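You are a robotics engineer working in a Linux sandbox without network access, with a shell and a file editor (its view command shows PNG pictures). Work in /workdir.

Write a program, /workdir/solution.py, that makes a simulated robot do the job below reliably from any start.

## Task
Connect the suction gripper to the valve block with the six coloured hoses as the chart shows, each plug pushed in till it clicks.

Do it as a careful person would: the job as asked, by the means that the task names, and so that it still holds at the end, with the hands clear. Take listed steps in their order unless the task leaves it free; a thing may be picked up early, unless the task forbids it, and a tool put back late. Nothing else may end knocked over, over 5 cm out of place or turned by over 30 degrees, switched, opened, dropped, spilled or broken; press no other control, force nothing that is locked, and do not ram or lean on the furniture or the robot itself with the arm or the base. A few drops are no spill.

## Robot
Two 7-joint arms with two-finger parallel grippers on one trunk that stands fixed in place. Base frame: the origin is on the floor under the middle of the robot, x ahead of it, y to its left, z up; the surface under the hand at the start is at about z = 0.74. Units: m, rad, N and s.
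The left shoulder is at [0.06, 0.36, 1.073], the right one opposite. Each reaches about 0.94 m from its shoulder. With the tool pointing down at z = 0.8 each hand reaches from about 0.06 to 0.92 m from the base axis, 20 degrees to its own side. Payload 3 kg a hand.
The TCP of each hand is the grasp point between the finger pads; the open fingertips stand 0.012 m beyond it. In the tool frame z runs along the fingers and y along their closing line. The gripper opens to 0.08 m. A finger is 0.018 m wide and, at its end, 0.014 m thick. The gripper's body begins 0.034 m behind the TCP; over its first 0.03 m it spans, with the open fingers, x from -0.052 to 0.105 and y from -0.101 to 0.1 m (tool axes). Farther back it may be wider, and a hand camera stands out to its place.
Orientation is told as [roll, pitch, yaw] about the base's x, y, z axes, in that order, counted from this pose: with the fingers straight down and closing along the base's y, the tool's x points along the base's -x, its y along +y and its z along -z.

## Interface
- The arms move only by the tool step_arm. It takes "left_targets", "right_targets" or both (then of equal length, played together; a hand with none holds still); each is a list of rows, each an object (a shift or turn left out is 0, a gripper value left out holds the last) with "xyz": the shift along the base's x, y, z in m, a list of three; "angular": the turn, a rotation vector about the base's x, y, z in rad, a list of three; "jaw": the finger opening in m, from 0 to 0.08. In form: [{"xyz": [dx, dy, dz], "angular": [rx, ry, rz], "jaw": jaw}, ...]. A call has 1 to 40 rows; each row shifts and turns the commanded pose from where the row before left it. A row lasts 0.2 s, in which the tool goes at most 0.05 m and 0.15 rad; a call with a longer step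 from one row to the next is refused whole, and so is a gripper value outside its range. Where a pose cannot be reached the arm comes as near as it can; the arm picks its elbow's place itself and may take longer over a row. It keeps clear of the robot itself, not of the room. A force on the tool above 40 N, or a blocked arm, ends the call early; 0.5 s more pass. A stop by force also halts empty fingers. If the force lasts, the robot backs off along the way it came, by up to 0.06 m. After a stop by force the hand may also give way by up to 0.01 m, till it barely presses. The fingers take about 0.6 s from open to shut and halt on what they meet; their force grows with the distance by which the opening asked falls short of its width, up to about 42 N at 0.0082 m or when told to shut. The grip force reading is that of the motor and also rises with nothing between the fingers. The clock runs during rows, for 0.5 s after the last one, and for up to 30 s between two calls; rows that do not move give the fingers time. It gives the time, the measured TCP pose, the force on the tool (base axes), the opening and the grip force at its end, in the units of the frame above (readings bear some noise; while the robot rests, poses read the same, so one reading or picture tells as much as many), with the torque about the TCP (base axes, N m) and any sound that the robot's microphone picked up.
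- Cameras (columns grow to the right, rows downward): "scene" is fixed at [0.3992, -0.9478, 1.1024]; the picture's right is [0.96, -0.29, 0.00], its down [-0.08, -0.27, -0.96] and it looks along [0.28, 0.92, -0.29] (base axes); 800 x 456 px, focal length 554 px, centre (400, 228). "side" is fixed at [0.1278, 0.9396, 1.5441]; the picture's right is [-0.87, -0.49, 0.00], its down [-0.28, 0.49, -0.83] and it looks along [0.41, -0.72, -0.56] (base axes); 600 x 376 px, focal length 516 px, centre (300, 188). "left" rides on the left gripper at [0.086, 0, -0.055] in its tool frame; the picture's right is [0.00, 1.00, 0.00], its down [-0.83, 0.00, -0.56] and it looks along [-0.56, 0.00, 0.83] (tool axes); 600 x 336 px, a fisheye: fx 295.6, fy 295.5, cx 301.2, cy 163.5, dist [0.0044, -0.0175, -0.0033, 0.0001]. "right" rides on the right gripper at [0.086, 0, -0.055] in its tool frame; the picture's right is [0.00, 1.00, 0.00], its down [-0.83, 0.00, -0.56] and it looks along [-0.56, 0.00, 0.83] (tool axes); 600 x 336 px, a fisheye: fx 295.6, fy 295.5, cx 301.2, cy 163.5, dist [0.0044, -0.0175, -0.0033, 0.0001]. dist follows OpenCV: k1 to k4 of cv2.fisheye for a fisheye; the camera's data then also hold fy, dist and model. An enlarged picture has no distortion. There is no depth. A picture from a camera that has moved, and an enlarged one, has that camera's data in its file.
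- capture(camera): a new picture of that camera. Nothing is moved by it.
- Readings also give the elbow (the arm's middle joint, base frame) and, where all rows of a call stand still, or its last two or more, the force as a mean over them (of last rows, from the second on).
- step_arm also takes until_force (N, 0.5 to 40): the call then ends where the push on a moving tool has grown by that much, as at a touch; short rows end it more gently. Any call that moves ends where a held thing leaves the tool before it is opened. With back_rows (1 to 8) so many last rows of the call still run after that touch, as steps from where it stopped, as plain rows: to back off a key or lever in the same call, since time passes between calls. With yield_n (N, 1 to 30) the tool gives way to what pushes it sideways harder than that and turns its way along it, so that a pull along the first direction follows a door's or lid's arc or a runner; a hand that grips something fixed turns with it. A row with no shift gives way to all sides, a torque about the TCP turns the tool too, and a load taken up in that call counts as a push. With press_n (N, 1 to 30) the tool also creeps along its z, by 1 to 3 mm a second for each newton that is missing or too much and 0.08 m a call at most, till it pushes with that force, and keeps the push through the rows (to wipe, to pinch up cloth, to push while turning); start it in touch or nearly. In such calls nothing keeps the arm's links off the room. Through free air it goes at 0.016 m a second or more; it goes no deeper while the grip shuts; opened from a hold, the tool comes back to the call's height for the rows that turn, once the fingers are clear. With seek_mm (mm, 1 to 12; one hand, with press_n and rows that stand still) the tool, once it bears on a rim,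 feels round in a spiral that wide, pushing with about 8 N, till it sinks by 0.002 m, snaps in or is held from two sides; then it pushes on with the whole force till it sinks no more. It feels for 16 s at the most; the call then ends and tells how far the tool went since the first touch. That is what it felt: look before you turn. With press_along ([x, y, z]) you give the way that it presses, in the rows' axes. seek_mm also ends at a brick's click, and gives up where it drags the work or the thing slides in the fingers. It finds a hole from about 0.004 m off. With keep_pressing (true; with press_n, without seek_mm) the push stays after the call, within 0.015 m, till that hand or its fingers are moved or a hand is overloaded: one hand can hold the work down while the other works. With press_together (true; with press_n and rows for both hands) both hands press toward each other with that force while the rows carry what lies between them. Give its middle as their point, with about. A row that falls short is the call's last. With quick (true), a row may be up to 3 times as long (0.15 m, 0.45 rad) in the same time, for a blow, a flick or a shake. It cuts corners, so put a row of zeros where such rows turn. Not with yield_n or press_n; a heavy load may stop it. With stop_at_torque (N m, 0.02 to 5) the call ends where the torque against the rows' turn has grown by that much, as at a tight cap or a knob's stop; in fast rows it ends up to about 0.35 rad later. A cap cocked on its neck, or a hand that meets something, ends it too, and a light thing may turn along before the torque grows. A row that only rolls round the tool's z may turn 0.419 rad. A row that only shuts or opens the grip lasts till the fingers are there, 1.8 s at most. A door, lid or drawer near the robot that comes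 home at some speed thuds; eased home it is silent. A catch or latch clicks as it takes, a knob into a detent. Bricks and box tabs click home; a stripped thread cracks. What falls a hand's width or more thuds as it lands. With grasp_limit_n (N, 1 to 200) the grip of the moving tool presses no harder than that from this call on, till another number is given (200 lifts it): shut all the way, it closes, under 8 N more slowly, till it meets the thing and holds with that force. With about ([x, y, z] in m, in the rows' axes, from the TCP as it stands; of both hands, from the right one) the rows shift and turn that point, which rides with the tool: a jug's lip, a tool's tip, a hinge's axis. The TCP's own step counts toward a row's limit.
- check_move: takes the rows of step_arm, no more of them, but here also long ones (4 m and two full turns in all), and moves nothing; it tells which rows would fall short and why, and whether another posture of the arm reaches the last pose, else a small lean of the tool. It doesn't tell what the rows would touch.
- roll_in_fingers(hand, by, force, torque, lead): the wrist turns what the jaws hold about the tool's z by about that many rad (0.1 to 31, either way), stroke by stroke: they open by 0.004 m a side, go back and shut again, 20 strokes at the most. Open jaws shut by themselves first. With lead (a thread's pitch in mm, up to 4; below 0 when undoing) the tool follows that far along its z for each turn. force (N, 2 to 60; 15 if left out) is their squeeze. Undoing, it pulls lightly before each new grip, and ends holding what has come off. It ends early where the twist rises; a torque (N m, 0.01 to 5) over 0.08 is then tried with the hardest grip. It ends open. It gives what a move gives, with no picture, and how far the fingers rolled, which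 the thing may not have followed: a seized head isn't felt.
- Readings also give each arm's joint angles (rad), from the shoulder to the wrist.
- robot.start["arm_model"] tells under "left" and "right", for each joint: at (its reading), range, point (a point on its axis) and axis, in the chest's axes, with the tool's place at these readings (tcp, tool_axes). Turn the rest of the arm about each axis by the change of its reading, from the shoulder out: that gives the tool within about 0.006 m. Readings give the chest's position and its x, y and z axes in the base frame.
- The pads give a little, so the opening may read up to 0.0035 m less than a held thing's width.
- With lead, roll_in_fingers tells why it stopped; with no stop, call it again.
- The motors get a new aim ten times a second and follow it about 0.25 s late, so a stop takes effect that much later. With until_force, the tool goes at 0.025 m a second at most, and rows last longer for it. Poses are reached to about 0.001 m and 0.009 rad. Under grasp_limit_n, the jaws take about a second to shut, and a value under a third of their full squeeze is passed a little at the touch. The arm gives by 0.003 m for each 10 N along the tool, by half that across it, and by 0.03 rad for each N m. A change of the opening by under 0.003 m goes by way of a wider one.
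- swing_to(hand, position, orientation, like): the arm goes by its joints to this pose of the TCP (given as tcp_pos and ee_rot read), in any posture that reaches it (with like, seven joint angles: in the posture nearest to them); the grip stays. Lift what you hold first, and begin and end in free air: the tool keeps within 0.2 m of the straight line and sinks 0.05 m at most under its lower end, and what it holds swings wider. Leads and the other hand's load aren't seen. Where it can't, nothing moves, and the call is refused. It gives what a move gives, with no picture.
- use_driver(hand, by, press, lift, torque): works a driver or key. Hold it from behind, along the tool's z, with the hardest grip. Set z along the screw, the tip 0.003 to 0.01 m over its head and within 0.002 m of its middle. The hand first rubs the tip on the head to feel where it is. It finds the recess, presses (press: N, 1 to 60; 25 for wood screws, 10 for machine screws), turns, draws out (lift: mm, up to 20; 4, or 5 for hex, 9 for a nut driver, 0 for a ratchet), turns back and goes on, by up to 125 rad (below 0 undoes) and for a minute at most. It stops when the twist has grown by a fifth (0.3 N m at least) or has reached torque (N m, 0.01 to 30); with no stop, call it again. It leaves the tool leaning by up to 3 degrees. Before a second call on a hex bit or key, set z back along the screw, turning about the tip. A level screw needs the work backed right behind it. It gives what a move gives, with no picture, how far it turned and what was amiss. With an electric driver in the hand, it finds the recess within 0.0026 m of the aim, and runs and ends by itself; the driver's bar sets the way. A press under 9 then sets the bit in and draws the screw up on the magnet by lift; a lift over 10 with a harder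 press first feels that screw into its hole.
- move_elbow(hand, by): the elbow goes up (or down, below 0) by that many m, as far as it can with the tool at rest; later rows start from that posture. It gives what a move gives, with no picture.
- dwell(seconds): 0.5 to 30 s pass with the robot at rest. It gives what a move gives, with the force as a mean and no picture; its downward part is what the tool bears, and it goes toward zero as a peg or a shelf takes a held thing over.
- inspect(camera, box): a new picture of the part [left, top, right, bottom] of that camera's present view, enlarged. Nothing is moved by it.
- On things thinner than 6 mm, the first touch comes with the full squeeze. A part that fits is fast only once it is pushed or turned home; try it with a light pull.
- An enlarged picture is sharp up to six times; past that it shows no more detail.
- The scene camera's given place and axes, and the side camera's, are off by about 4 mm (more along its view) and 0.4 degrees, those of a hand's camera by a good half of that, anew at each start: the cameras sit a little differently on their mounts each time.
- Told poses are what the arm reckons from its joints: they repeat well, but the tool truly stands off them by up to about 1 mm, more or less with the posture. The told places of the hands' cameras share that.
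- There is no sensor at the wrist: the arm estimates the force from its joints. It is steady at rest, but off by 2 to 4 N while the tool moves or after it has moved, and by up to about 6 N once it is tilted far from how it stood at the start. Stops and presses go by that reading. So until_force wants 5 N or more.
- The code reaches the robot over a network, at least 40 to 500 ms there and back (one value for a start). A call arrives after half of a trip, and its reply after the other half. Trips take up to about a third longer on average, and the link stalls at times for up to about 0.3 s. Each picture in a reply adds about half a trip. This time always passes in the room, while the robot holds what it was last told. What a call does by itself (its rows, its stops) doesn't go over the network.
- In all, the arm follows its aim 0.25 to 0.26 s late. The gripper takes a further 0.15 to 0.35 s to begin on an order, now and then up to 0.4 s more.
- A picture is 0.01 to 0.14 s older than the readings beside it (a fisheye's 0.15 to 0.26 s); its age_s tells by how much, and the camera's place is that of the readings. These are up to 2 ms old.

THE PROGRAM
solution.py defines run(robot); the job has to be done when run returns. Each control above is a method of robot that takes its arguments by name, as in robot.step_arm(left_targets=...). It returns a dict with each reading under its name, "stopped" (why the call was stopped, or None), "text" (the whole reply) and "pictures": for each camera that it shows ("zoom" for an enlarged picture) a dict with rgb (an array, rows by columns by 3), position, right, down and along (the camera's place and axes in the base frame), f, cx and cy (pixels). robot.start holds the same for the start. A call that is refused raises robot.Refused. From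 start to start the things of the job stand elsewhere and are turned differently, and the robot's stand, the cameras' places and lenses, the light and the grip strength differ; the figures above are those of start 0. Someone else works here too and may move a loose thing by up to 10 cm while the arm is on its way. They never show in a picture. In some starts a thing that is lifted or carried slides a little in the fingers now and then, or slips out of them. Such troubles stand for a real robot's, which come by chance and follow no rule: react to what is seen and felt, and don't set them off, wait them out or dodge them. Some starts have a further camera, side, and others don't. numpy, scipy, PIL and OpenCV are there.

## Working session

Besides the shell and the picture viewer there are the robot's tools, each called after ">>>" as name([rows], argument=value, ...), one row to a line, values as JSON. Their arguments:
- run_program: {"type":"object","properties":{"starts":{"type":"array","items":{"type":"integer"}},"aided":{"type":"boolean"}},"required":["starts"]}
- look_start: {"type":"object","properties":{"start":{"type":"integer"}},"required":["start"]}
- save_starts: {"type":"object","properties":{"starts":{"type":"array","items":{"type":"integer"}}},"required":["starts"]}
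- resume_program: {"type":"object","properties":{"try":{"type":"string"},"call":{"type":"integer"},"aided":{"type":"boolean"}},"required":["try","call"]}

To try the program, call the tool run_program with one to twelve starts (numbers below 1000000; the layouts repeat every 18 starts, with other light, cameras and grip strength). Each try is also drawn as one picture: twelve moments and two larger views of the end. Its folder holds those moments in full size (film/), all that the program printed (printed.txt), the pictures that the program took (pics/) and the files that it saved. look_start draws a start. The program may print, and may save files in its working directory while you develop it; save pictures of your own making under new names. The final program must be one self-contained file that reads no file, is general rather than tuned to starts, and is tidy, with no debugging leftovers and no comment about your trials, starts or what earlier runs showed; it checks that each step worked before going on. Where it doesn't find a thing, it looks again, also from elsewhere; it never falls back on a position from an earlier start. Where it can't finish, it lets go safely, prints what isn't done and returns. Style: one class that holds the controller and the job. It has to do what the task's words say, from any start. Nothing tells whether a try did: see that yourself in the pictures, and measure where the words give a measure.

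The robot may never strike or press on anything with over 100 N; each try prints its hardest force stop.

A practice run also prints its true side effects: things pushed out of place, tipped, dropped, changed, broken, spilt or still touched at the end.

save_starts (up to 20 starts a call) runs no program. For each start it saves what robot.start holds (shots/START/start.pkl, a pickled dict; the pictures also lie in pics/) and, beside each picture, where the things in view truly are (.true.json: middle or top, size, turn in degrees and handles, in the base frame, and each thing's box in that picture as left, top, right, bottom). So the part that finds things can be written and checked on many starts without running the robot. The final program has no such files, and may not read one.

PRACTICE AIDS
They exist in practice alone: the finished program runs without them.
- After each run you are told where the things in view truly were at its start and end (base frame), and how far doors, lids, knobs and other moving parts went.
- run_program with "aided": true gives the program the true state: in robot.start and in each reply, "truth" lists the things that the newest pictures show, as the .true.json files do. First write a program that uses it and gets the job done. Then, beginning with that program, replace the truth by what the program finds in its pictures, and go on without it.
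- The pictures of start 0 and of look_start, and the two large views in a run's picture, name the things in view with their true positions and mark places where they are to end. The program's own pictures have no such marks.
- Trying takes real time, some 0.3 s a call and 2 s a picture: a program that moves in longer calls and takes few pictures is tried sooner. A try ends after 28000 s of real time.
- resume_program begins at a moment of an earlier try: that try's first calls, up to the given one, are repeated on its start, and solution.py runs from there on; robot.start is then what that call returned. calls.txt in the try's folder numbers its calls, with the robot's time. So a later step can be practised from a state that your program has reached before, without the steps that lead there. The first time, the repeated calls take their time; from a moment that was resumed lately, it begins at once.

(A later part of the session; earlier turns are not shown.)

>>> run_program(starts=[225,243,261,279,212,213,214,215,216,217,218,220])

```text
start 225: the program ran to its end; ended at 518 s after 232 calls; force stops 0; side effects: none; picture: runs/023_start225/film.png
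truly, at the start (base frame, m): blue hose middle [0.646, -0.125, 0.743]; blue hose plug middle [0.646, 0.187, 0.747], turned -180.0 degrees; blue hose plug middle [0.646, -0.436, 0.747], turned -180.0 degrees; red hose middle [0.544, -0.065, 0.743]; red hose plug middle [0.547, 0.246, 0.747], turned 179.0 degrees; red hose plug middle [0.54, -0.377, 0.747], turned 179.0 degrees; yellow hose middle [0.683, 0.095, 0.743]; yellow hose plug middle [0.673, 0.407, 0.747], turned -178.0 degrees; yellow hose plug middle [0.692, -0.216, 0.747], turned -178.0 degrees; green hose middle [0.586, -0.122, 0.743]; green hose plug middle [0.585, 0.189, 0.747], turned -180.0 degrees; green hose plug middle [0.587, -0.434, 0.747], turned -180.0 degrees; black hose middle [0.865, -0.112, 0.743]; black hose plug middle [0.881, 0.199, 0.747], turned 177.0 degrees; black hose plug middle [0.848, -0.423, 0.747], turned 177.0 degrees; orange hose middle [0.632, -0.03, 0.743]
truly, at the end (base frame, m): blue hose middle [0.664, 0.004, 0.758]; blue hose plug middle [0.764, 0.25, 0.776], turned 91.0 degrees; blue hose plug middle [0.764, -0.236, 0.776], turned -91.0 degrees; red hose middle [0.628, 0.025, 0.757]; red hose plug middle [0.764, 0.212, 0.776], turned 91.0 degrees; red hose plug middle [0.764, -0.16, 0.776], turned -90.0 degrees; yellow hose middle [0.669, -0.068, 0.753]; yellow hose plug middle [0.764, 0.174, 0.776], turned 91.0 degrees; yellow hose plug middle [0.764, -0.312, 0.776], turned -91.0 degrees; green hose middle [0.622, -0.032, 0.754]; green hose plug middle [0.764, 0.136, 0.776], turned 90.0 degrees; green hose plug middle [0.764, -0.198, 0.776], turned -90.0 degrees; black hose middle [0.652, -0.127, 0.753]; black hose plug middle [0.764, 0.098, 0.776], turned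 91.0 degrees; black hose plug middle [0.764, -0.35, 0.776], turned -90.0 degrees; orange hose middle [0.646, -0.085, 0.756]
All six hoses are connected.
clock 518.2 wall 905

start 243: the program ran to its end; ended at 436 s after 214 calls; force stops 0; side effects: none; picture: runs/023_start243/film.png
truly, at the start (base frame, m): blue hose middle [0.646, -0.125, 0.743]; blue hose plug middle [0.646, 0.187, 0.747], turned -180.0 degrees; blue hose plug middle [0.646, -0.436, 0.747], turned -180.0 degrees; red hose middle [0.544, -0.065, 0.743]; red hose plug middle [0.547, 0.246, 0.747], turned 179.0 degrees; red hose plug middle [0.54, -0.377, 0.747], turned 179.0 degrees; yellow hose middle [0.683, 0.095, 0.743]; yellow hose plug middle [0.673, 0.407, 0.747], turned -178.0 degrees; yellow hose plug middle [0.692, -0.216, 0.747], turned -178.0 degrees; green hose middle [0.586, -0.122, 0.743]; green hose plug middle [0.585, 0.189, 0.747], turned -180.0 degrees; green hose plug middle [0.587, -0.434, 0.747], turned -180.0 degrees; black hose middle [0.865, -0.112, 0.743]; black hose plug middle [0.881, 0.199, 0.747], turned 177.0 degrees; black hose plug middle [0.848, -0.423, 0.747], turned 177.0 degrees; orange hose middle [0.632, -0.03, 0.743]
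truly, at the end (base frame, m): blue hose middle [0.668, 0.009, 0.758]; blue hose plug middle [0.764, 0.25, 0.776], turned 91.0 degrees; blue hose plug middle [0.764, -0.236, 0.776], turned -90.0 degrees; red hose middle [0.628, 0.026, 0.756]; red hose plug middle [0.764, 0.212, 0.776], turned 90.0 degrees; red hose plug middle [0.764, -0.16, 0.776], turned -90.0 degrees; yellow hose middle [0.669, -0.068, 0.754]; yellow hose plug middle [0.764, 0.174, 0.776], turned 90.0 degrees; yellow hose plug middle [0.764, -0.312, 0.775], turned -90.0 degrees; green hose middle [0.622, -0.032, 0.755]; green hose plug middle [0.764, 0.136, 0.775], turned 90.0 degrees; green hose plug middle [0.764, -0.198, 0.776], turned -90.0 degrees; black hose middle [0.651, -0.127, 0.753]; black hose plug middle [0.764, 0.098, 0.776], turned 91.0 degrees; black hose plug middle [0.764, -0.35, 0.776], turned -90.0 degrees; orange hose middle [0.622, -0.106, 0.754]
All six hoses are connected.
clock 436.0 wall 842

start 261: the program ran to its end; ended at 551 s after 252 calls; force stops 0; side effects: none; picture: runs/023_start261/film.png
truly, at the start (base frame, m): blue hose middle [0.646, -0.125, 0.743]; blue hose plug middle [0.646, 0.187, 0.747], turned -180.0 degrees; blue hose plug middle [0.646, -0.436, 0.747], turned -180.0 degrees; red hose middle [0.544, -0.065, 0.743]; red hose plug middle [0.547, 0.246, 0.747], turned 179.0 degrees; red hose plug middle [0.54, -0.377, 0.747], turned 179.0 degrees; yellow hose middle [0.683, 0.095, 0.743]; yellow hose plug middle [0.673, 0.406, 0.747], turned -178.0 degrees; yellow hose plug middle [0.692, -0.216, 0.747], turned -178.0 degrees; green hose middle [0.586, -0.123, 0.743]; green hose plug middle [0.585, 0.189, 0.747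], turned -180.0 degrees; green hose plug middle [0.587, -0.434, 0.747], turned -180.0 degrees; black hose middle [0.864, -0.112, 0.743]; black hose plug middle [0.881, 0.199, 0.747], turned 177.0 degrees; black hose plug middle [0.847, -0.423, 0.747], turned 177.0 degrees; orange hose middle [0.632, -0.03, 0.743]
truly, at the end (base frame, m): blue hose middle [0.664, 0.004, 0.757]; blue hose plug middle [0.764, 0.249, 0.776], turned 91.0 degrees; blue hose plug middle [0.764, -0.236, 0.776], turned -91.0 degrees; red hose middle [0.628, 0.025, 0.757]; red hose plug middle [0.764, 0.212, 0.776], turned 90.0 degrees; red hose plug middle [0.763, -0.16, 0.775], turned -90.0 degrees; yellow hose middle [0.668, -0.068, 0.753]; yellow hose plug middle [0.764, 0.173, 0.776], turned 91.0 degrees; yellow hose plug middle [0.763, -0.312, 0.775], turned -91.0 degrees; green hose middle [0.622, -0.031, 0.755]; green hose plug middle [0.764, 0.136, 0.776], turned 90.0 degrees; green hose plug middle [0.764, -0.198, 0.775], turned -90.0 degrees; black hose middle [0.652, -0.128, 0.753]; black hose plug middle [0.764, 0.097, 0.776], turned 91.0 degrees; black hose plug middle [0.764, -0.35, 0.776], turned -91.0 degrees; orange hose middle [0.646, -0.086, 0.757]
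All six hoses are connected.
clock 551.1 wall 1087

start 279: the program ran to its end; ended at 470 s after 226 calls; force stops 0; side effects: none; picture: runs/023_start279/film.png
truly, at the start (base frame, m): blue hose middle [0.646, -0.125, 0.743]; blue hose plug middle [0.646, 0.187, 0.747], turned -180.0 degrees; blue hose plug middle [0.646, -0.436, 0.747], turned -180.0 degrees; red hose middle [0.544, -0.065, 0.743]; red hose plug middle [0.547, 0.246, 0.747], turned 179.0 degrees; red hose plug middle [0.54, -0.377, 0.747], turned 179.0 degrees; yellow hose middle [0.683, 0.095, 0.743]; yellow hose plug middle [0.673, 0.406, 0.747], turned -178.0 degrees; yellow hose plug middle [0.692, -0.216, 0.747], turned -178.0 degrees; green hose middle [0.586, -0.123, 0.743]; green hose plug middle [0.585, 0.189, 0.747], turned -180.0 degrees; green hose plug middle [0.587, -0.434, 0.747], turned -180.0 degrees; black hose middle [0.864, -0.112, 0.743]; black hose plug middle [0.881, 0.199, 0.747], turned 177.0 degrees; black hose plug middle [0.847, -0.423, 0.747], turned 177.0 degrees; orange hose middle [0.632, -0.03, 0.743]
truly, at the end (base frame, m): blue hose middle [0.667, 0.008, 0.76]; blue hose plug middle [0.764, 0.25, 0.776], turned 90.0 degrees; blue hose plug middle [0.764, -0.236, 0.776], turned -90.0 degrees; red hose middle [0.628, 0.025, 0.757]; red hose plug middle [0.764, 0.212, 0.776], turned 90.0 degrees; red hose plug middle [0.764, -0.16, 0.775], turned -90.0 degrees; yellow hose middle [0.669, -0.069, 0.754]; yellow hose plug middle [0.764, 0.174, 0.776], turned 90.0 degrees; yellow hose plug middle [0.764, -0.312, 0.776], turned -90.0 degrees; green hose middle [0.622, -0.029, 0.756]; green hose plug middle [0.764, 0.136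, 0.776], turned 90.0 degrees; green hose plug middle [0.764, -0.198, 0.776], turned -90.0 degrees; black hose middle [0.651, -0.124, 0.756]; black hose plug middle [0.764, 0.098, 0.776], turned 91.0 degrees; black hose plug middle [0.764, -0.35, 0.776], turned -90.0 degrees; orange hose middle [0.622, -0.108, 0.753]
All six hoses are connected.
clock 469.7 wall 879

start 212: the program ran to its end; ended at 511 s after 249 calls; force stops 0; side effects: none; picture: runs/023_start212/film.png
truly, at the start (base frame, m): blue hose middle [0.669, -0.12, 0.743]; blue hose plug middle [0.67, 0.192, 0.747], turned 179.0 degrees; blue hose plug middle [0.669, -0.431, 0.747], turned 180.0 degrees; red hose middle [0.566, 0.02, 0.743]; red hose plug middle [0.599, 0.324, 0.747], turned 163.0 degrees; red hose plug middle [0.617, -0.282, 0.747], turned -164.0 degrees; yellow hose middle [0.699, 0.003, 0.743]; yellow hose plug middle [0.691, 0.314, 0.747], turned -178.0 degrees; yellow hose plug middle [0.707, -0.308, 0.747], turned -178.0 degrees; green hose middle [0.598, -0.08, 0.745]; green hose plug middle [0.646, 0.227, 0.747], turned 176.0 degrees; green hose plug middle [0.542, -0.386, 0.747], turned 173.0 degrees; black hose middle [0.743, 0.009, 0.743]; black hose plug middle [0.725, 0.32, 0.747], turned -177.0 degrees; black hose plug middle [0.761, -0.302, 0.747], turned -177.0 degrees; orange hose middle [0.646, -0.001, 0.743]
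truly, at the end (base frame, m): blue hose middle [0.667, 0.0, 0.759]; blue hose plug middle [0.764, 0.249, 0.776], turned 92.0 degrees; blue hose plug middle [0.763, -0.236, 0.776], turned -91.0 degrees; red hose middle [0.627, 0.025, 0.757]; red hose plug middle [0.764, 0.212, 0.776], turned 90.0 degrees; red hose plug middle [0.764, -0.16, 0.776], turned -90.0 degrees; yellow hose middle [0.667, -0.067, 0.758]; yellow hose plug middle [0.764, 0.173, 0.776], turned 91.0 degrees; yellow hose plug middle [0.764, -0.312, 0.776], turned -92.0 degrees; green hose middle [0.623, -0.028, 0.756]; green hose plug middle [0.764, 0.136, 0.776], turned 90.0 degrees; green hose plug middle [0.764, -0.198, 0.776], turned -90.0 degrees; black hose middle [0.66, -0.116, 0.756]; black hose plug middle [0.764, 0.098, 0.776], turned 90.0 degrees; black hose plug middle [0.763, -0.35, 0.776], turned -91.0 degrees; orange hose middle [0.65, -0.077, 0.758]
All six hoses are connected.
clock 511.2 wall 1090

start 213: the program ran to its end; ended at 427 s after 206 calls; force stops 0; side effects: none; picture: runs/023_start213/film.png
truly, at the start (base frame, m): blue hose middle [0.633, -0.103, 0.743]; blue hose plug middle [0.631, 0.209, 0.747], turned -178.0 degrees; blue hose plug middle [0.629, -0.414, 0.747], turned -179.0 degrees; red hose middle [0.551, -0.083, 0.743]; red hose plug middle [0.551, 0.229, 0.747], turned -180.0 degrees; red hose plug middle [0.552, -0.394, 0.747], turned -180.0 degrees; yellow hose middle [0.702, 0.014, 0.743]; yellow hose plug middle [0.716, 0.322, 0.747], turned 166.0 degrees; yellow hose plug middle [0.699, -0.296, 0.747], turned 178.0 degrees; green hose middle [0.58, -0.009, 0.743]; green hose plug middle [0.566, 0.303, 0.747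], turned -177.0 degrees; green hose plug middle [0.595, -0.32, 0.747], turned -177.0 degrees; black hose middle [0.694, -0.095, 0.744]; black hose plug middle [0.736, 0.211, 0.747], turned 167.0 degrees; black hose plug middle [0.682, -0.406, 0.747], turned 178.0 degrees; orange hose middle [0.656, -0.036, 0.743]
truly, at the end (base frame, m): blue hose middle [0.666, 0.003, 0.757]; blue hose plug middle [0.764, 0.25, 0.776], turned 90.0 degrees; blue hose plug middle [0.764, -0.236, 0.775], turned -91.0 degrees; red hose middle [0.628, 0.024, 0.757]; red hose plug middle [0.764, 0.212, 0.776], turned 90.0 degrees; red hose plug middle [0.764, -0.16, 0.776], turned -90.0 degrees; yellow hose middle [0.669, -0.068, 0.753]; yellow hose plug middle [0.764, 0.174, 0.776], turned 90.0 degrees; yellow hose plug middle [0.764, -0.312, 0.776], turned -91.0 degrees; green hose middle [0.621, -0.031, 0.755]; green hose plug middle [0.764, 0.136, 0.776], turned 90.0 degrees; green hose plug middle [0.764, -0.198, 0.776], turned -90.0 degrees; black hose middle [0.651, -0.125, 0.754]; black hose plug middle [0.764, 0.097, 0.776], turned 91.0 degrees; black hose plug middle [0.764, -0.35, 0.776], turned -90.0 degrees; orange hose middle [0.641, -0.077, 0.756]
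All six hoses are connected.
clock 427.1 wall 806

start 214: the program ran to its end; ended at 504 s after 228 calls; force stops 0; side effects: none; picture: runs/023_start214/film.png
truly, at the start (base frame, m): blue hose middle [0.752, 0.029, 0.743]; blue hose plug middle [0.736, 0.34, 0.747], turned -177.0 degrees; blue hose plug middle [0.768, -0.282, 0.747], turned -177.0 degrees; red hose middle [0.555, 0.089, 0.743]; red hose plug middle [0.561, 0.4, 0.747], turned 179.0 degrees; red hose plug middle [0.549, -0.223, 0.747], turned 179.0 degrees; yellow hose middle [0.7, 0.026, 0.743]; yellow hose plug middle [0.697, 0.338, 0.747], turned -179.0 degrees; yellow hose plug middle [0.703, -0.285, 0.747], turned -179.0 degrees; green hose middle [0.566, -0.056, 0.743]; green hose plug middle [0.575, 0.255, 0.747], turned 178.0 degrees; green hose plug middle [0.557, -0.368, 0.747], turned 178.0 degrees; black hose middle [0.733, -0.063, 0.743]; black hose plug middle [0.709, 0.247, 0.747], turned -176.0 degrees; black hose plug middle [0.757, -0.374, 0.747], turned -176.0 degrees; orange hose middle [0.632, -0.069, 0.743]
truly, at the end (base frame, m): blue hose middle [0.672, 0.007, 0.754]; blue hose plug middle [0.764, 0.249, 0.776], turned 91.0 degrees; blue hose plug middle [0.764, -0.236, 0.776], turned -91.0 degrees; red hose middle [0.628, 0.027, 0.757]; red hose plug middle [0.764, 0.212, 0.776], turned 90.0 degrees; red hose plug middle [0.764, -0.16, 0.776], turned -91.0 degrees; yellow hose middle [0.67, -0.068, 0.755]; yellow hose plug middle [0.764, 0.174, 0.776], turned 90.0 degrees; yellow hose plug middle [0.764, -0.312, 0.776], turned -91.0 degrees; green hose middle [0.622, -0.031, 0.756]; green hose plug middle [0.764, 0.136, 0.776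], turned 90.0 degrees; green hose plug middle [0.764, -0.198, 0.776], turned -90.0 degrees; black hose middle [0.652, -0.128, 0.756]; black hose plug middle [0.764, 0.097, 0.776], turned -89.0 degrees; black hose plug middle [0.764, -0.35, 0.776], turned 91.0 degrees; orange hose middle [0.621, -0.107, 0.756]
All six hoses are connected.
clock 503.8 wall 842

start 215: the program ran to its end; ended at 769 s after 290 calls; force stops 0; side effects: none; picture: runs/023_start215/film.png
truly, at the start (base frame, m): blue hose middle [0.726, -0.157, 0.746]; blue hose plug middle [0.539, 0.044, 0.747], turned -104.0 degrees; blue hose plug middle [0.771, -0.45, 0.747], turned -178.0 degrees; red hose middle [0.61, 0.049, 0.744]; red hose plug middle [0.67, 0.353, 0.747], turned 176.0 degrees; red hose plug middle [0.559, -0.256, 0.747], turned 179.0 degrees; yellow hose middle [0.718, 0.087, 0.745]; yellow hose plug middle [0.76, 0.396, 0.747], turned -5.0 degrees; yellow hose plug middle [0.669, -0.22, 0.747], turned -8.0 degrees; green hose middle [0.59, -0.062, 0.743]; green hose plug middle [0.575, 0.246, 0.747], turned 175.0 degrees; green hose plug middle [0.578, -0.364, 0.747], turned 158.0 degrees; black hose middle [0.726, -0.014, 0.743]; black hose plug middle [0.72, 0.295, 0.747], turned 176.0 degrees; black hose plug middle [0.74, -0.323, 0.747], turned 175.0 degrees; orange hose middle [0.627, -0.009, 0.745]
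truly, at the end (base frame, m): blue hose middle [0.667, 0.005, 0.755]; blue hose plug middle [0.764, 0.249, 0.776], turned 91.0 degrees; blue hose plug middle [0.763, -0.236, 0.776], turned -91.0 degrees; red hose middle [0.629, 0.027, 0.756]; red hose plug middle [0.764, 0.212, 0.776], turned 90.0 degrees; red hose plug middle [0.764, -0.16, 0.776], turned -90.0 degrees; yellow hose middle [0.667, -0.071, 0.756]; yellow hose plug middle [0.764, 0.173, 0.776], turned -89.0 degrees; yellow hose plug middle [0.764, -0.312, 0.776], turned 90.0 degrees; green hose middle [0.621, -0.031, 0.757]; green hose plug middle [0.764, 0.136, 0.776], turned 90.0 degrees; green hose plug middle [0.764, -0.198, 0.775], turned -90.0 degrees; black hose middle [0.663, -0.117, 0.756]; black hose plug middle [0.764, 0.098, 0.776], turned 90.0 degrees; black hose plug middle [0.764, -0.35, 0.775], turned -91.0 degrees; orange hose middle [0.622, -0.105, 0.754]
All six hoses are connected.
clock 768.5 wall 1362

start 216: the program ran to its end; ended at 497 s after 250 calls; force stops 0; side effects: none; picture: runs/023_start216/film.png
truly, at the start (base frame, m): blue hose middle [0.671, -0.115, 0.743]; blue hose plug middle [0.652, 0.196, 0.747], turned -176.0 degrees; blue hose plug middle [0.692, -0.426, 0.747], turned -170.0 degrees; red hose middle [0.569, 0.025, 0.743]; red hose plug middle [0.572, 0.337, 0.747], turned 179.0 degrees; red hose plug middle [0.566, -0.286, 0.747], turned 179.0 degrees; yellow hose middle [0.693, -0.051, 0.743]; yellow hose plug middle [0.685, 0.261, 0.747], turned -179.0 degrees; yellow hose plug middle [0.72, -0.361, 0.747], turned -170.0 degrees; green hose middle [0.615, -0.155, 0.744]; green hose plug middle [0.602, 0.156,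 0.747], turned -177.0 degrees; green hose plug middle [0.623, -0.466, 0.747], turned -178.0 degrees; black hose middle [0.735, -0.095, 0.743]; black hose plug middle [0.74, 0.217, 0.747], turned 179.0 degrees; black hose plug middle [0.73, -0.406, 0.747], turned 179.0 degrees; orange hose middle [0.631, 0.024, 0.743]
truly, at the end (base frame, m): blue hose middle [0.671, 0.009, 0.753]; blue hose plug middle [0.764, 0.25, 0.776], turned 90.0 degrees; blue hose plug middle [0.764, -0.236, 0.776], turned -90.0 degrees; red hose middle [0.628, 0.026, 0.757]; red hose plug middle [0.764, 0.212, 0.776], turned 90.0 degrees; red hose plug middle [0.764, -0.16, 0.776], turned -90.0 degrees; yellow hose middle [0.667, -0.069, 0.755]; yellow hose plug middle [0.764, 0.173, 0.776], turned 92.0 degrees; yellow hose plug middle [0.764, -0.312, 0.776], turned -90.0 degrees; green hose middle [0.624, -0.045, 0.755]; green hose plug middle [0.764, 0.136, 0.776], turned 91.0 degrees; green hose plug middle [0.764, -0.198, 0.776], turned -90.0 degrees; black hose middle [0.652, -0.124, 0.755]; black hose plug middle [0.764, 0.098, 0.776], turned 91.0 degrees; black hose plug middle [0.764, -0.35, 0.776], turned -90.0 degrees; orange hose middle [0.624, -0.092, 0.757]
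All six hoses are connected.
clock 496.8 wall 954

start 217: the program ran to its end; ended at 647 s after 275 calls; force stops 0; side effects: none; picture: runs/023_start217/film.png
truly, at the start (base frame, m): blue hose middle [0.691, -0.191, 0.744]; blue hose plug middle [0.759, 0.11, 0.747], turned 163.0 degrees; blue hose plug middle [0.676, -0.5, 0.747], turned -179.0 degrees; red hose middle [0.551, -0.178, 0.743]; red hose plug middle [0.539, 0.134, 0.747], turned -178.0 degrees; red hose plug middle [0.563, -0.489, 0.747], turned -178.0 degrees; yellow hose middle [0.738, -0.075, 0.743]; yellow hose plug middle [0.695, 0.23, 0.747], turned -179.0 degrees; yellow hose plug middle [0.744, -0.377, 0.747], turned 165.0 degrees; green hose middle [0.606, -0.21, 0.743]; green hose plug middle [0.591, 0.102, 0.747], turned -177.0 degrees; green hose plug middle [0.621, -0.521, 0.747], turned -177.0 degrees; black hose middle [0.715, -0.224, 0.744]; black hose plug middle [0.763, 0.078, 0.747], turned 158.0 degrees; black hose plug middle [0.709, -0.534, 0.747], turned 178.0 degrees; orange hose middle [0.645, -0.035, 0.743]
truly, at the end (base frame, m): blue hose middle [0.668, -0.101, 0.759]; blue hose plug middle [0.764, 0.149, 0.776], turned 91.0 degrees; blue hose plug middle [0.764, -0.336, 0.776], turned -91.0 degrees; red hose middle [0.628, -0.075, 0.757]; red hose plug middle [0.764, 0.111, 0.776], turned 91.0 degrees; red hose plug middle [0.764, -0.26, 0.776], turned -90.0 degrees; yellow hose middle [0.67, -0.168, 0.753]; yellow hose plug middle [0.764, 0.073, 0.776], turned 91.0 degrees; yellow hose plug middle [0.764, -0.412, 0.776], turned -91.0 degrees; green hose middle [0.621, -0.132, 0.756]; green hose plug middle [0.764, 0.035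, 0.776], turned 91.0 degrees; green hose plug middle [0.764, -0.298, 0.776], turned -90.0 degrees; black hose middle [0.661, -0.215, 0.756]; black hose plug middle [0.764, -0.003, 0.776], turned 91.0 degrees; black hose plug middle [0.763, -0.45, 0.776], turned -91.0 degrees; orange hose middle [0.639, -0.18, 0.754]
All six hoses are connected.
clock 647.3 wall 1233

start 218: the program ran to its end; ended at 637 s after 298 calls; force stops 0; side effects: none; picture: runs/023_start218/film.png
truly, at the start (base frame, m): blue hose middle [0.667, -0.11, 0.745]; blue hose plug middle [0.657, 0.202, 0.747], turned -176.0 degrees; blue hose plug middle [0.669, -0.421, 0.747], turned 180.0 degrees; red hose middle [0.567, 0.019, 0.743]; red hose plug middle [0.574, 0.331, 0.747], turned 175.0 degrees; red hose plug middle [0.563, -0.293, 0.747], turned 179.0 degrees; yellow hose middle [0.723, 0.08, 0.743]; yellow hose plug middle [0.741, 0.39, 0.747], turned 176.0 degrees; yellow hose plug middle [0.69, -0.23, 0.747], turned 176.0 degrees; green hose middle [0.601, -0.056, 0.746]; green hose plug middle [0.675, 0.243, 0.749], turned 158.0 degrees; green hose plug middle [0.582, -0.365, 0.747], turned -180.0 degrees; black hose middle [0.752, -0.117, 0.744]; black hose plug middle [0.682, 0.182, 0.747], turned -156.0 degrees; black hose plug middle [0.763, -0.426, 0.747], turned -177.0 degrees; orange hose middle [0.702, 0.081, 0.746]
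truly, at the end (base frame, m): blue hose middle [0.661, 0.005, 0.759]; blue hose plug middle [0.764, 0.249, 0.776], turned 91.0 degrees; blue hose plug middle [0.764, -0.236, 0.776], turned -91.0 degrees; red hose middle [0.628, 0.026, 0.759]; red hose plug middle [0.764, 0.212, 0.776], turned 90.0 degrees; red hose plug middle [0.764, -0.16, 0.776], turned -90.0 degrees; yellow hose middle [0.668, -0.068, 0.752]; yellow hose plug middle [0.764, 0.173, 0.776], turned 91.0 degrees; yellow hose plug middle [0.763, -0.312, 0.776], turned -92.0 degrees; green hose middle [0.636, -0.007, 0.756]; green hose plug middle [0.764, 0.136, 0.776], turned 90.0 degrees; green hose plug middle [0.764, -0.198, 0.776], turned -90.0 degrees; black hose middle [0.666, -0.109, 0.763]; black hose plug middle [0.764, 0.097, 0.776], turned 91.0 degrees; black hose plug middle [0.764, -0.35, 0.776], turned -90.0 degrees; orange hose middle [0.652, -0.065, 0.755]
All six hoses are connected.
clock 636.7 wall 1347

start 220: the program ran to its end; ended at 745 s after 303 calls; force stops 0; side effects: none; picture: runs/023_start220/film.png
truly, at the start (base frame, m): blue hose middle [0.753, -0.151, 0.743]; blue hose plug middle [0.744, 0.161, 0.747], turned -176.0 degrees; blue hose plug middle [0.784, -0.459, 0.747], turned -165.0 degrees; red hose middle [0.568, 0.023, 0.743]; red hose plug middle [0.596, 0.333, 0.747], turned 175.0 degrees; red hose plug middle [0.523, -0.285, 0.747], turned 166.0 degrees; yellow hose middle [0.721, 0.019, 0.743]; yellow hose plug middle [0.738, 0.33, 0.747], turned 177.0 degrees; yellow hose plug middle [0.707, -0.291, 0.747], turned -176.0 degrees; green hose middle [0.605, -0.147, 0.744]; green hose plug middle [0.594, 0.162, 0.747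], turned -174.0 degrees; green hose plug middle [0.657, -0.45, 0.747], turned -157.0 degrees; black hose middle [0.707, 0.056, 0.745]; black hose plug middle [0.657, 0.363, 0.747], turned -172.0 degrees; black hose plug middle [0.741, -0.251, 0.747], turned 176.0 degrees; orange hose middle [0.612, -0.088, 0.743]
truly, at the end (base frame, m): blue hose middle [0.669, 0.002, 0.756]; blue hose plug middle [0.764, 0.249, 0.776], turned 91.0 degrees; blue hose plug middle [0.764, -0.236, 0.776], turned -91.0 degrees; red hose middle [0.628, 0.024, 0.757]; red hose plug middle [0.764, 0.212, 0.775], turned 90.0 degrees; red hose plug middle [0.764, -0.16, 0.776], turned -90.0 degrees; yellow hose middle [0.669, -0.066, 0.756]; yellow hose plug middle [0.764, 0.173, 0.776], turned 92.0 degrees; yellow hose plug middle [0.764, -0.312, 0.776], turned -91.0 degrees; green hose middle [0.621, -0.031, 0.756]; green hose plug middle [0.764, 0.136, 0.776], turned 90.0 degrees; green hose plug middle [0.764, -0.198, 0.776], turned -90.0 degrees; black hose middle [0.659, -0.127, 0.753]; black hose plug middle [0.764, 0.097, 0.776], turned 91.0 degrees; black hose plug middle [0.764, -0.35, 0.776], turned -90.0 degrees; orange hose middle [0.622, -0.107, 0.754]
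All six hoses are connected.
clock 744.9 wall 1397
```

```bash
cd /workdir; for s in 225 243 261 279 212 213 214 215 216 217 218 220; do f=runs/023_start$s/log.txt; echo "== $s misses $(grep -c MISSED $f) declined $(grep -c 'close . None' $f) draws $(grep -c ' draw ' $f) relay $(grep -c RELAY $f) layout $(grep -c ' lay_out ' $f) thud $(grep -c thud $f) pop $(grep -c 'heard: pop' $f) seek $(grep -c seek_mm $f) swing $(grep -c SWING $f)"; grep "Trying again" $f; grep "heard" $f | grep -v "heard: snap'" | cut -c1-200; grep plugs_shown $f | awk '{m=9; for(i=4;i<=NF;i+=2){v=$i+0; if(v<m)m=v}; printf "%s ", m}'; echo; done
```

```text
== 225 misses 0 declined 1 draws 2 relay 1 layout 1 thud 0 pop 0 seek 1 swing 0
0.99 0.86 
== 243 misses 0 declined 0 draws 1 relay 1 layout 1 thud 0 pop 0 seek 0 swing 0
0.91 1 
== 261 misses 1 declined 1 draws 3 relay 1 layout 2 thud 0 pop 0 seek 0 swing 0
1 0.99 
== 279 misses 0 declined 1 draws 2 relay 1 layout 1 thud 0 pop 0 seek 0 swing 0
1 0.96 
== 212 misses 3 declined 0 draws 7 relay 0 layout 0 thud 0 pop 0 seek 0 swing 0
1 1 
== 213 misses 0 declined 0 draws 2 relay 0 layout 1 thud 0 pop 0 seek 0 swing 0
0.98 0.99 
== 214 misses 1 declined 0 draws 2 relay 0 layout 1 thud 0 pop 0 seek 0 swing 0
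1 1 
== 215 misses 0 declined 3 draws 4 relay 1 layout 4 thud 0 pop 0 seek 0 swing 1
 337.1 Trying again: a move ended early (it fell short).
1 1 
== 216 misses 1 declined 0 draws 5 relay 0 layout 2 thud 0 pop 0 seek 0 swing 0
1 1 
== 217 misses 0 declined 1 draws 5 relay 1 layout 3 thud 0 pop 0 seek 1 swing 0
1 0.99 
== 218 misses 0 declined 0 draws 6 relay 0 layout 3 thud 0 pop 2 seek 2 swing 0
            ['heard: pop']
            ['heard: pop']
0 0 0 0 0 0 1 1 
== 220 misses 2 declined 0 draws 4 relay 1 layout 5 thud 0 pop 0 seek 0 swing 0
1 1 
```

```bash
cd /workdir && cat src/c_plan.py
```

```text
# ---------------------------------------------------------------------------- grips

def within_reach(site, hand, pose, margin):
    axis = tool_axes(pose)[:, 2]
    arm = pose[:3] - WRIST_BACK * axis - site.shoulders[hand]
    along = arm @ axis
    aside = np.linalg.norm(arm - along * axis) - WRIST_ASIDE
    turn = np.degrees(SIDE[hand] * (pose[3] - bearing(arm)))
    return np.hypot(along, aside) < WRIST_REACH - margin and -195 < turn < 131


def possible(site, hand, pose, jaw=0.03, margin=0.004):
    """Whether a hand reaches a pose and keeps clear of the blocks, their plugs and the chart there."""
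    return (within_reach(site, hand, pose, min(margin, 0.008))
            and gap_to(hand_points(pose, jaw), [*site.solids, *site.seated.values()]) > margin)


def drawn_in(site, hand, pose, most=0.3):
    """The pose, brought as much nearer to the robot as is needed for it to be possible."""
    nearer = [shifted(pose, [-back, 0, 0]) for back in np.arange(0, most, 0.01)]
    return next((pose for pose in nearer if possible(site, hand, pose, margin=0.01)), nearer[-1])


def port_of(site, hand, colour):
    return port_places(site.rows[hand])[site.ports[hand][colour]]


def behind_blocks(site, place):
    return place[0] > site.face + 0.05


def overhangs(view, end):
    """Whether this end of a hose has left the table, or nearly."""
    course = end.course[:int(0.25 / TRACE_STEP)]
    shown = course[look_up(view, view.layers[end.colour], course) > 0.5]
    places = np.vstack([shown, end.place]) if end.plug else shown
    return bool((look_up(view, view.inland, places) < 0.006).any())


def grip_pose(spot, yaw, tilt, lean=0.0):
    """The pose that points at a spot on a plug or hose, with the fingertips spot.lift over the table."""
    pose = make_pose([*spot.place, TABLE + spot.radius], yaw, tilt, lean)
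    axis, lowest = tool_axes(pose)[:, 2], hand_points(pose, spot.jaw)[:, 2].min()
    return shifted(pose, axis * (TABLE + spot.lift - lowest) / axis[2])


def seat_pose(site, hand, colour, pose):
    """Where a hand stands when the plug that it took from the table at this pose has clicked home."""
    yaw = site.rows[hand][2]
    seat = make_pose(port_of(site, hand, colour) - (SEATED + GRIP_BACK) * ahead(yaw), yaw, pose[4])
    axis = tool_axes(seat)[:, 2]
    return shifted(seat, axis * (pose[2] - TABLE - PLUG_RADIUS) / axis[2])


def ready_pose(site, hand, colour, spot):
    """A pose that takes a plug at this spot so that it can be pushed in as it is held, or None."""
    for skew, tilt in itertools.product(spot.skews, (0.1,) if spot.lift == SHALLOW else READY_TILTS):
        pose = grip_pose(spot, wrap(spot.heading, SIDE[hand] * np.pi / 2) + skew, tilt)
        if (possible(site, hand, pose, spot.jaw, spot.margin) and not behind_blocks(site, spot.place)
                and possible(site, hand, seat_pose(site, hand, colour, pose), margin=0)):
            return pose
    return None


def port_grip(site, hand, colour):
    """A grip for a plug that is in its port; its pose is the one that would hold it so on the table."""
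    grip = Record(colour=colour, place=port_of(site, hand, colour)[:2], heading=site.rows[hand][2], jaw=0.024,
                  radius=PLUG_RADIUS, lift=DEEP, slack=GRIP_BACK, cost=0.0, ready=True)
    poses = [grip_pose(grip, grip.heading, tilt) for tilt in READY_TILTS]
    grip.pose = max(poses, key=lambda pose: possible(site, hand, seat_pose(site, hand, colour, pose), margin=0))
    return grip


def carrying_poses(site, hand, spot):
    """The poses that take a hose or plug at this spot, with the camera on either side."""
    tilts = (0.0, 0.2, -0.2, -0.5, -0.8) if spot.radius == PLUG_RADIUS else (0.0, 0.2, -0.2)
    leans = (0.0, 0.12, -0.12, 0.22, -0.22) if spot.lift == DEEP and behind_blocks(site, spot.place) else (0.0,)
    for yaw in wrap(spot.heading, SIDE[hand] * np.pi / 2) - SIDE[hand] * np.array([0.0, np.pi]):
        poses = (grip_pose(spot, yaw + skew, tilt, lean) for skew in spot.skews for lean in leans for tilt in tilts)
        yield from itertools.islice((pose for pose in poses if possible(site, hand, pose, spot.jaw, spot.margin)), 1)


def hose_places(end, most):
    """Places on a hose up to most from its plug, with the heading and the length to the plug's middle."""
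    slacks = end.slack + TRACE_STEP * np.arange(len(end.course))
    usable = (slacks > PLUG_HALF + 0.014) & (slacks < most)
    return end.course[usable], bearing(-np.gradient(end.course, axis=0))[usable], slacks[usable]


def finger_spots(site, view, colour, places, headings, slacks, radius, lift):
    """Those of the places where fingers can come down round a thing of this radius, each with its cost.

    A close map is taken at its word; a far one leaves more margin to the blocks, and less to other hoses.
    A place where a grip has failed costs more, and wants more margin."""
    if not len(places):
        return

    def values(layer, *spans):
        return look_up(view, layer, local_points(places, headings, lattice(*spans, step=0.003)))

    close = view.step < 0.001
    loops = np.max([0 * view.things, *(view.strands[name] for name, _ in site.seated if name != colour)], 0)
    things = view.bulky if lift == SHALLOW else np.maximum(view.things, cv2.dilate(loops, disc(0.003 / view.step)))
    own = np.maximum(view.layers[colour], view.layers["brass"] * (slacks[0] < PLUG_HALF))
    shown = values(cv2.dilate(own, disc(0.0015 / view.step)), (-0.007, 0.007), (0, 0)).min(1) > 0.45
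    crossed = values(loops, (-0.008, 0.024), (-0.011, 0.011)).max(1) > 0.55
    spares = side_room(view, things, places, headings, radius) + 1.5 * view.step - FINGER_THICKNESS
    roomy = spares.min(1) > (-0.005 if lift == SHALLOW else 0.001 if close else -0.001)
    for k in np.flatnonzero(shown & roomy & (look_up(view, view.inland, places) > 0.008)):
        gaps = np.clip(spares[k] / 2, 0.0018, 0.006)
        cost = 0.5 * ramp(spares[k], 0.007, 0.002).max() + 2.0 * ramp(spares[k], 0.002, -0.005).max()
        misses = sum(name == colour and distance(place, places[k]) < 0.015 for name, place in site.misses)
        yield Record(index=k, place=places[k] + (gaps[0] - gaps[1]) / 2 * unit(headings[k] + np.pi / 2),
                     heading=headings[k], jaw=2 * radius + gaps.sum(), radius=radius, lift=lift, slack=slacks[k],
                     margin=(0.001 if close else 0.005) + 0.004 * misses, skews=(0.0, 0.12, -0.12) if close else (0.0,),
                     cost=cost + 0.3 * (lift == SHALLOW) + 1.5 * crossed[k] + 1.5 * misses)


def find_grips(site, hand, view, end, most_slack=0.4):
    """The ways in which a hand can take one end of a hose, the best first.

    slack is the length of hose from the fingers to the plug's middle, and heading the way to it.
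    With a ready grip the plug can be pushed in; any other only serves to lay the plug elsewhere."""
    spots = list(finger_spots(site, view, end.colour, *hose_places(end, most_slack), HOSE_RADIUS, 0.0))
    if end.plug:
        for lift, slack in itertools.product((DEEP, SHALLOW), (GRIP_BACK, -NOSE)):
            place = end.plug.middle - slack * unit(end.plug.heading)
            spots += finger_spots(site, view, end.colour, place[None], [end.plug.heading], [slack], PLUG_RADIUS, lift)
    grips = []
    for spot in spots:
        ready = ready_pose(site, hand, end.colour, spot) if spot.slack == GRIP_BACK else None
        for pose in [ready] if ready is not None else carrying_poses(site, hand, spot):
            grip = Record(**vars(spot), colour=end.colour, pose=pose, ready=ready is not None)
            grip.cost += 0.0 if grip.ready else 1.6 + 9 * abs(spot.slack) + 0.5 * np.abs(pose[4:]).sum()
            grips.append(grip)
    return sorted(grips, key=lambda grip: grip.cost)


def choose_grips(site, view, ends, busy):
    """The best grip on these ends beside a busy hand's pose, by hand; both plugs, if both are easy."""
    most_slack = 0.25 if busy else 0.4
    offers = [(hand, grip) for hand, end in ends.items() for grip in find_grips(site, hand, view, end, most_slack)]
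    grips, poses = {}, dict(busy)
    for hand, grip in sorted(offers, key=lambda offer: offer[1].cost):
        if hand not in poses and grip.cost < (1.2 if grips else 7.0) and hands_apart({**poses, hand: grip.pose}):
            grips[hand], poses[hand] = grip, grip.pose
    return grips


# ---------------------------------------------------------------------------- moving a plug by its hose

def plan_drawing(site, hand, view, end, pose):
    """Where a hand that stands at pose draws the hose, so that the other can take this end; and the cost.

    Where no good place is seen, the end is drawn to the middle of the table; but not one that overhangs,
    which would slide along the edge and sweep other hoses off."""
    if end and overhangs(view, end):
        return None, np.inf
    farthest = np.array([np.clip(pose[0], site.face - 0.17, site.face - 0.07), site.middle + SIDE[hand] * 0.61])
    goals = [(farthest, SIDE[hand] * np.pi / 2, 3.0)] if SIDE[hand] * (farthest[1] - pose[1]) > 0.02 else []
    if end:
        places, headings, slacks = hose_places(end, 0.5)
        pulls = bearing(farthest - places)
        headings = pulls + np.pi + wrap(headings - pulls - np.pi) / 2
        costs = np.full(len(places), 3.0)
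        for lift in DEEP, SHALLOW:
            for spot in finger_spots(site, view, end.colour, places, headings, slacks, PLUG_RADIUS, lift):
                if spot.cost < costs[spot.index] and ready_pose(site, OTHER[hand], end.colour, spot) is not None:
                    costs[spot.index] = spot.cost
        costs = np.maximum(costs, ndimage.gaussian_filter1d(costs, 2.5, mode="nearest")) + 0.5 * slacks
        span = max(DRAWN_SPAN, (distance(pose, end.place) - GRIP_BACK) * (pose[2] > TABLE + 0.05))
        goals += [(place + span * unit(pull), pull, cost)
                  for place, pull, cost in zip(places, pulls, costs) if cost < 2.5]
    for place, pull, cost in sorted(goals, key=lambda goal: goal[2]):
        goal = make_pose([*place, DRAWING_HEIGHT], wrap(pull, SIDE[hand] * np.pi / 2), pose[4])
        if abs(place[1] - site.middle) < 0.635 and possible(site, hand, goal):
            return goal, 0.8 + cost
    return None, np.inf


def free_spots(site, hand, view, grip, wanted, turns):
    """Places and headings at which a hand can take a plug anew, the roomiest and handiest first.

    wanted is the best distance from the middle of the table, and turns are outward from the base's x."""
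    others = np.max([layer for name, layer in view.layers.items() if name not in (grip.colour, "brass")], 0)
    taken = cv2.morphologyEx((others > 0.55).astype(np.uint8), cv2.MORPH_OPEN, np.ones((2, 2), np.uint8)) > 0
    room = ndimage.distance_transform_edt(~taken & view.seen) * view.step
    places = lattice((site.face - 0.22, site.face + 0.02), (site.middle - 0.62, site.middle + 0.62), step=0.02)
    outward = SIDE[hand] * (places[:, 1] - site.middle)
    need = 0.035 + 0.12 * grip.slack
    spots = []
    for turn in np.radians(turns):
        heading = SIDE[hand] * turn
        along = local_points(places, heading, lattice((-0.04, 0.02), (0, 0), step=0.02))
        inland = look_up(view, view.inland, along).min(1)
        scores = (3 * np.minimum(look_up(view, room, along).min(1) / need, 1) - 0.3 * abs(turn - np.pi / 2)
                  - 1.5 * np.abs(outward - wanted) - 3 * np.abs(places[:, 0] - site.face + 0.13)
                  - ramp(inland, 0.12, 0.05))
        inside = (inland > need + 0.015) & (outward > -0.08)
        spots += [(score, place, heading) for score, place in zip(scores[inside], places[inside])]
    return [Record(place=place, heading=heading, jaw=0.03, radius=PLUG_RADIUS, lift=DEEP, skews=(0.0,),
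                   margin=0.6 * need) for _, place, heading in sorted(spots, key=lambda spot: -spot[0])]


def turned_yaw(hand, grip, heading):
    """The yaw at which a hand holds its end of the hose so that the plug points along heading."""
    return grip.pose[3] + heading - wrap(grip.heading, SIDE[hand] * np.pi / 2)


def laying_path(hand, grip, spot):
    """Waypoints that let a plug down at a spot and lay its hose straight behind it, up to the fingers."""
    back = -ahead(spot.heading) * grip.slack
    foot = np.array([*spot.place, grip.pose[2]])
    arc = [foot + back * np.cos(angle) + UP * (grip.slack * np.sin(angle) + 0.02) for angle in (0.9, 0.6, 0.3, 0.0)]
    top = [*arc[0][:2], np.clip(TABLE + grip.slack + 0.05, DRAWING_HEIGHT, TABLE + 0.32)]
    return [make_pose(point, turned_yaw(hand, grip, spot.heading), grip.pose[4]) for point in [top, *arc]]


def following_path(site, hand, grip, path, span):
    """Waypoints for a hand that holds the same hose, span along it from the hand that goes by path."""
    yaw = turned_yaw(hand, grip, SIDE[hand] * np.pi / 2)
    x = np.clip(path[-1][0], site.face - 0.18, site.face - 0.12)
    places = [[x, pose[1] + SIDE[hand] * 0.92 * span, max(pose[2], TABLE + 0.08)] for pose in path]
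    return [drawn_in(site, hand, make_pose(place, yaw, grip.pose[4]), 0.08) for place in places]


def plan_laying(site, hand, view, held, pose):
    """The paths by which a hand that stands at pose lays its plug where it can take it anew, or None."""
    grip, other = held[hand], OTHER[hand]
    wanted = np.clip(SIDE[hand] * (pose[1] - site.middle) + grip.slack, 0.38, 0.52)
    for spot in free_spots(site, hand, view, grip, wanted, (90, 65, 115, 35, 0)):
        paths = {hand: laying_path(hand, grip, spot)}
        if ready_pose(site, hand, grip.colour, spot) is None:
            continue
        if held[other]:
            span = HOSE_LENGTH + 2 * PLUG_HALF - grip.slack - held[other].slack
            paths[other] = following_path(site, other, held[other], paths[hand], span)
        if (all(possible(site, name, pose) for name, path in paths.items() for pose in path)
                and all(hands_apart(dict(zip(paths, leg))) for leg in zip(*paths.values()))):
            return paths
    return None


def plan_relaying(site, hand, view, grip, pose):
    """Waypoints from pose that draw a hose out sideways, lift all of it and lay it for the other hand; or None.

    A hose that lies behind the blocks is kept back from them till it hangs: its plug would wedge under one."""
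    side, yaw = SIDE[hand], turned_yaw(hand, grip, SIDE[hand] * np.pi / 2)

    def station(x, y, height, more=0.0):
        ease = max(height - 0.1, 0) + more  # a hand reaches farther when it is turned and leant toward the robot
        return make_pose([x, y, TABLE + height], yaw - side * min(0.6 * ease, 0.33), grip.pose[4], -np.sin(yaw) * ease)

    def stretched(x, out, height):
        poses = [station(x, site.middle + side * out, height, more) for more in np.arange(0, 0.85, 0.1)]
        poses = [drawn_in(site, hand, pose) for pose in poses]
        return max(poses, key=lambda pose: pose[0])

    if behind_blocks(site, pose):
        x, steps = max(pose[0], site.face + 0.115), ((0.52, 0.14), (0.52, 0.28), (0.54, 0.44), (0.56, 0.6))
    else:
        x, steps = pose[0], ((0.6, 0.16), (0.6, 0.5))
    lifting = [stretched(x, out, height) for out, height in steps]
    for spot in free_spots(site, OTHER[hand], view, grip, 0.0, (90,)):
        laying = [station(spot.place[0], spot.place[1] + side * span, height) for span, height in UNREELING]
        if (0.1 < site.face - spot.place[0] < 0.19 and all(possible(site, hand, point, margin=0.01) for point in laying)
                and ready_pose(site, OTHER[hand], grip.colour, spot) is not None):
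            return [*lifting, stretched(spot.place[0], 0.53, UNREELING[0, 1]), *laying]
    return None
```

```bash
cd /workdir && W=170 ./hl 023 218 | grep -v "ends " | head -120
```

```text
17 NEXT black call 15 m001
17 take r: black plug [.763 -.421 .756 -1.495 -.5] c=1.93 > rp c=1.78 1.58 m002
35 laying r: ([.633, -.482, .775, -1.571, -.2 ,])
54 take r: black READY [.629 -.486 .755 -1.571 .26] c=.00 > rR c=.00 1.46 m004
69 drawing [.629 -.661 .835 -1.571 .26] 3.8
75 drawing None inf
75 take l: black SHALLOW [.68 -.076 .757 1.51 .1] c=.30 > lS c=.30 1.54 m006 | IN l | IN r
124 NEXT yellow call 63 m007
124 take l: yellow plug [.74 .308 .756 1.516 -.5] c=1.93 > lp d=-.014 c=1.73 1.41 m008
142 laying l: ([.673, .363, .773, 1.571, 0. ,])
161 take l: yellow READY [.679 .338 .755 1.697 .26] c=.00 > lR c=.00 1.13 m010
175 drawing [.68 .505 .835 1.592 .26] 1.0
181 drawing [.68 .545 .835 1.575 .26] 1.33
181 take r: yellow SHALLOW [.683 -.081 .757 -1.585 .1] c=.30 > rS c=.30 1.52 m012 | IN r | IN l
[the left tool went since the first touch: [.0074, .0002, .0008], stopped in row 3 (left hand): it sank and bears again, or is held from two sides; the commanded pose is now the measured one]
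236 NEXT orange call 112 m013
236 take l: orange hose [.605 .312 .752 1.856 0.] d=.042 jaw=.017 c=1.97 > lh d=.042 c=1.97 m014
253 laying l: ([.633, .308, .772, 1.571, 0. ,])
271 take l: orange READY [.63 .338 .755 1.476 .26] c=.00 > lR c=.00 1.47 m016
285 drawing [.639 .495 .835 1.666 .26] 1.08
290 drawing [.639 .559 .835 1.571 .26] 3.8
290 take r: orange READY [.739 -.069 .754 -1.033 .15] c=.00 > rR c=.00 1.48 m018 | IN l | IN r
340 NEXT green call 159 m019
340 take r: green READY [.585 -.353 .755 -1.595 .26] c=.00 > rR c=.00 1.47 m020
357 drawing [.605 -.591 .835 -1.594 .26] 2.49
363 drawing [.606 -.627 .835 -1.596 .26] 1.53
367 drawing [.606 -.66 .835 -1.585 .26] 2.62
367 take l: green SHALLOW [.622 -.035 .757 1.36 .1] c=1.80 > lS c=1.80 1.07 m023
[heard: pop] | IN l
[the left tool went since the first touch: [.0064, -.0001, .0006], stopped in row 3 (left hand): it sank and bears again, or is held from two sides; the commanded pose is now the measured one] | IN r
423 check_ports
427 plugs_shown blue: .0, red: .0, yellow: 1.0, green: 1.0, black: 1.0, orange: 1.0
427 plugs_shown blue: .0, red: .0, yellow: 1.0, green: 1.0, black: .23, orange: 1.0
430 plugs_shown blue: .0, red: .0, yellow: 1.0, green: 1.0, black: 1.0, orange: .87
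430 plugs_shown blue: .0, red: .0, yellow: 1.0, green: 1.0, black: .37, orange: 1.0
433 NEXT black call 202 m024
433 pull_out left black
[heard: pop]
454 drawing [.698 .484 .835 1.5 .26] 1.17
462 drawing [.699 .577 .835 1.521 .26] 1.86
462 take r: black READY [.677 -.046 .755 -1.205 .26] jaw=.024 c=.00 > rR c=.00 1.48 m027 | IN l | IN r
505 check_ports
510 plugs_shown blue: .0, red: .0, yellow: 1.0, green: 1.0, black: 1.0, orange: 1.0
510 plugs_shown blue: .0, red: .0, yellow: 1.0, green: 1.0, black: .99, orange: 1.0
513 NEXT blue call 239 m028
513 take l: blue READY [.65 .157 .755 1.581 .26] c=.00, r: blue READY [.677 -.442 .754 -1.427 .15] c=.00 > lR c=.00 1.4 m029 > rR c=.00 1.49 m030 | IN l | IN r
573 NEXT red call 268 m031
573 take l: red READY [.571 .318 .755 1.481 .26] c=.00, r: red READY [.564 -.281 .755 -1.591 .26] c=.00 > lR c=.00 1.47 m032 > rR c=.00 1.49 m033 | IN l | IN r
628 check_ports
633 plugs_shown blue: 1.0, red: 1.0, yellow: 1.0, green: 1.0, black: 1.0, orange: 1.0
633 plugs_shown blue: 1.0, red: 1.0, yellow: 1.0, green: 1.0, black: 1.0, orange: 1.0
636 END wall 1347
```

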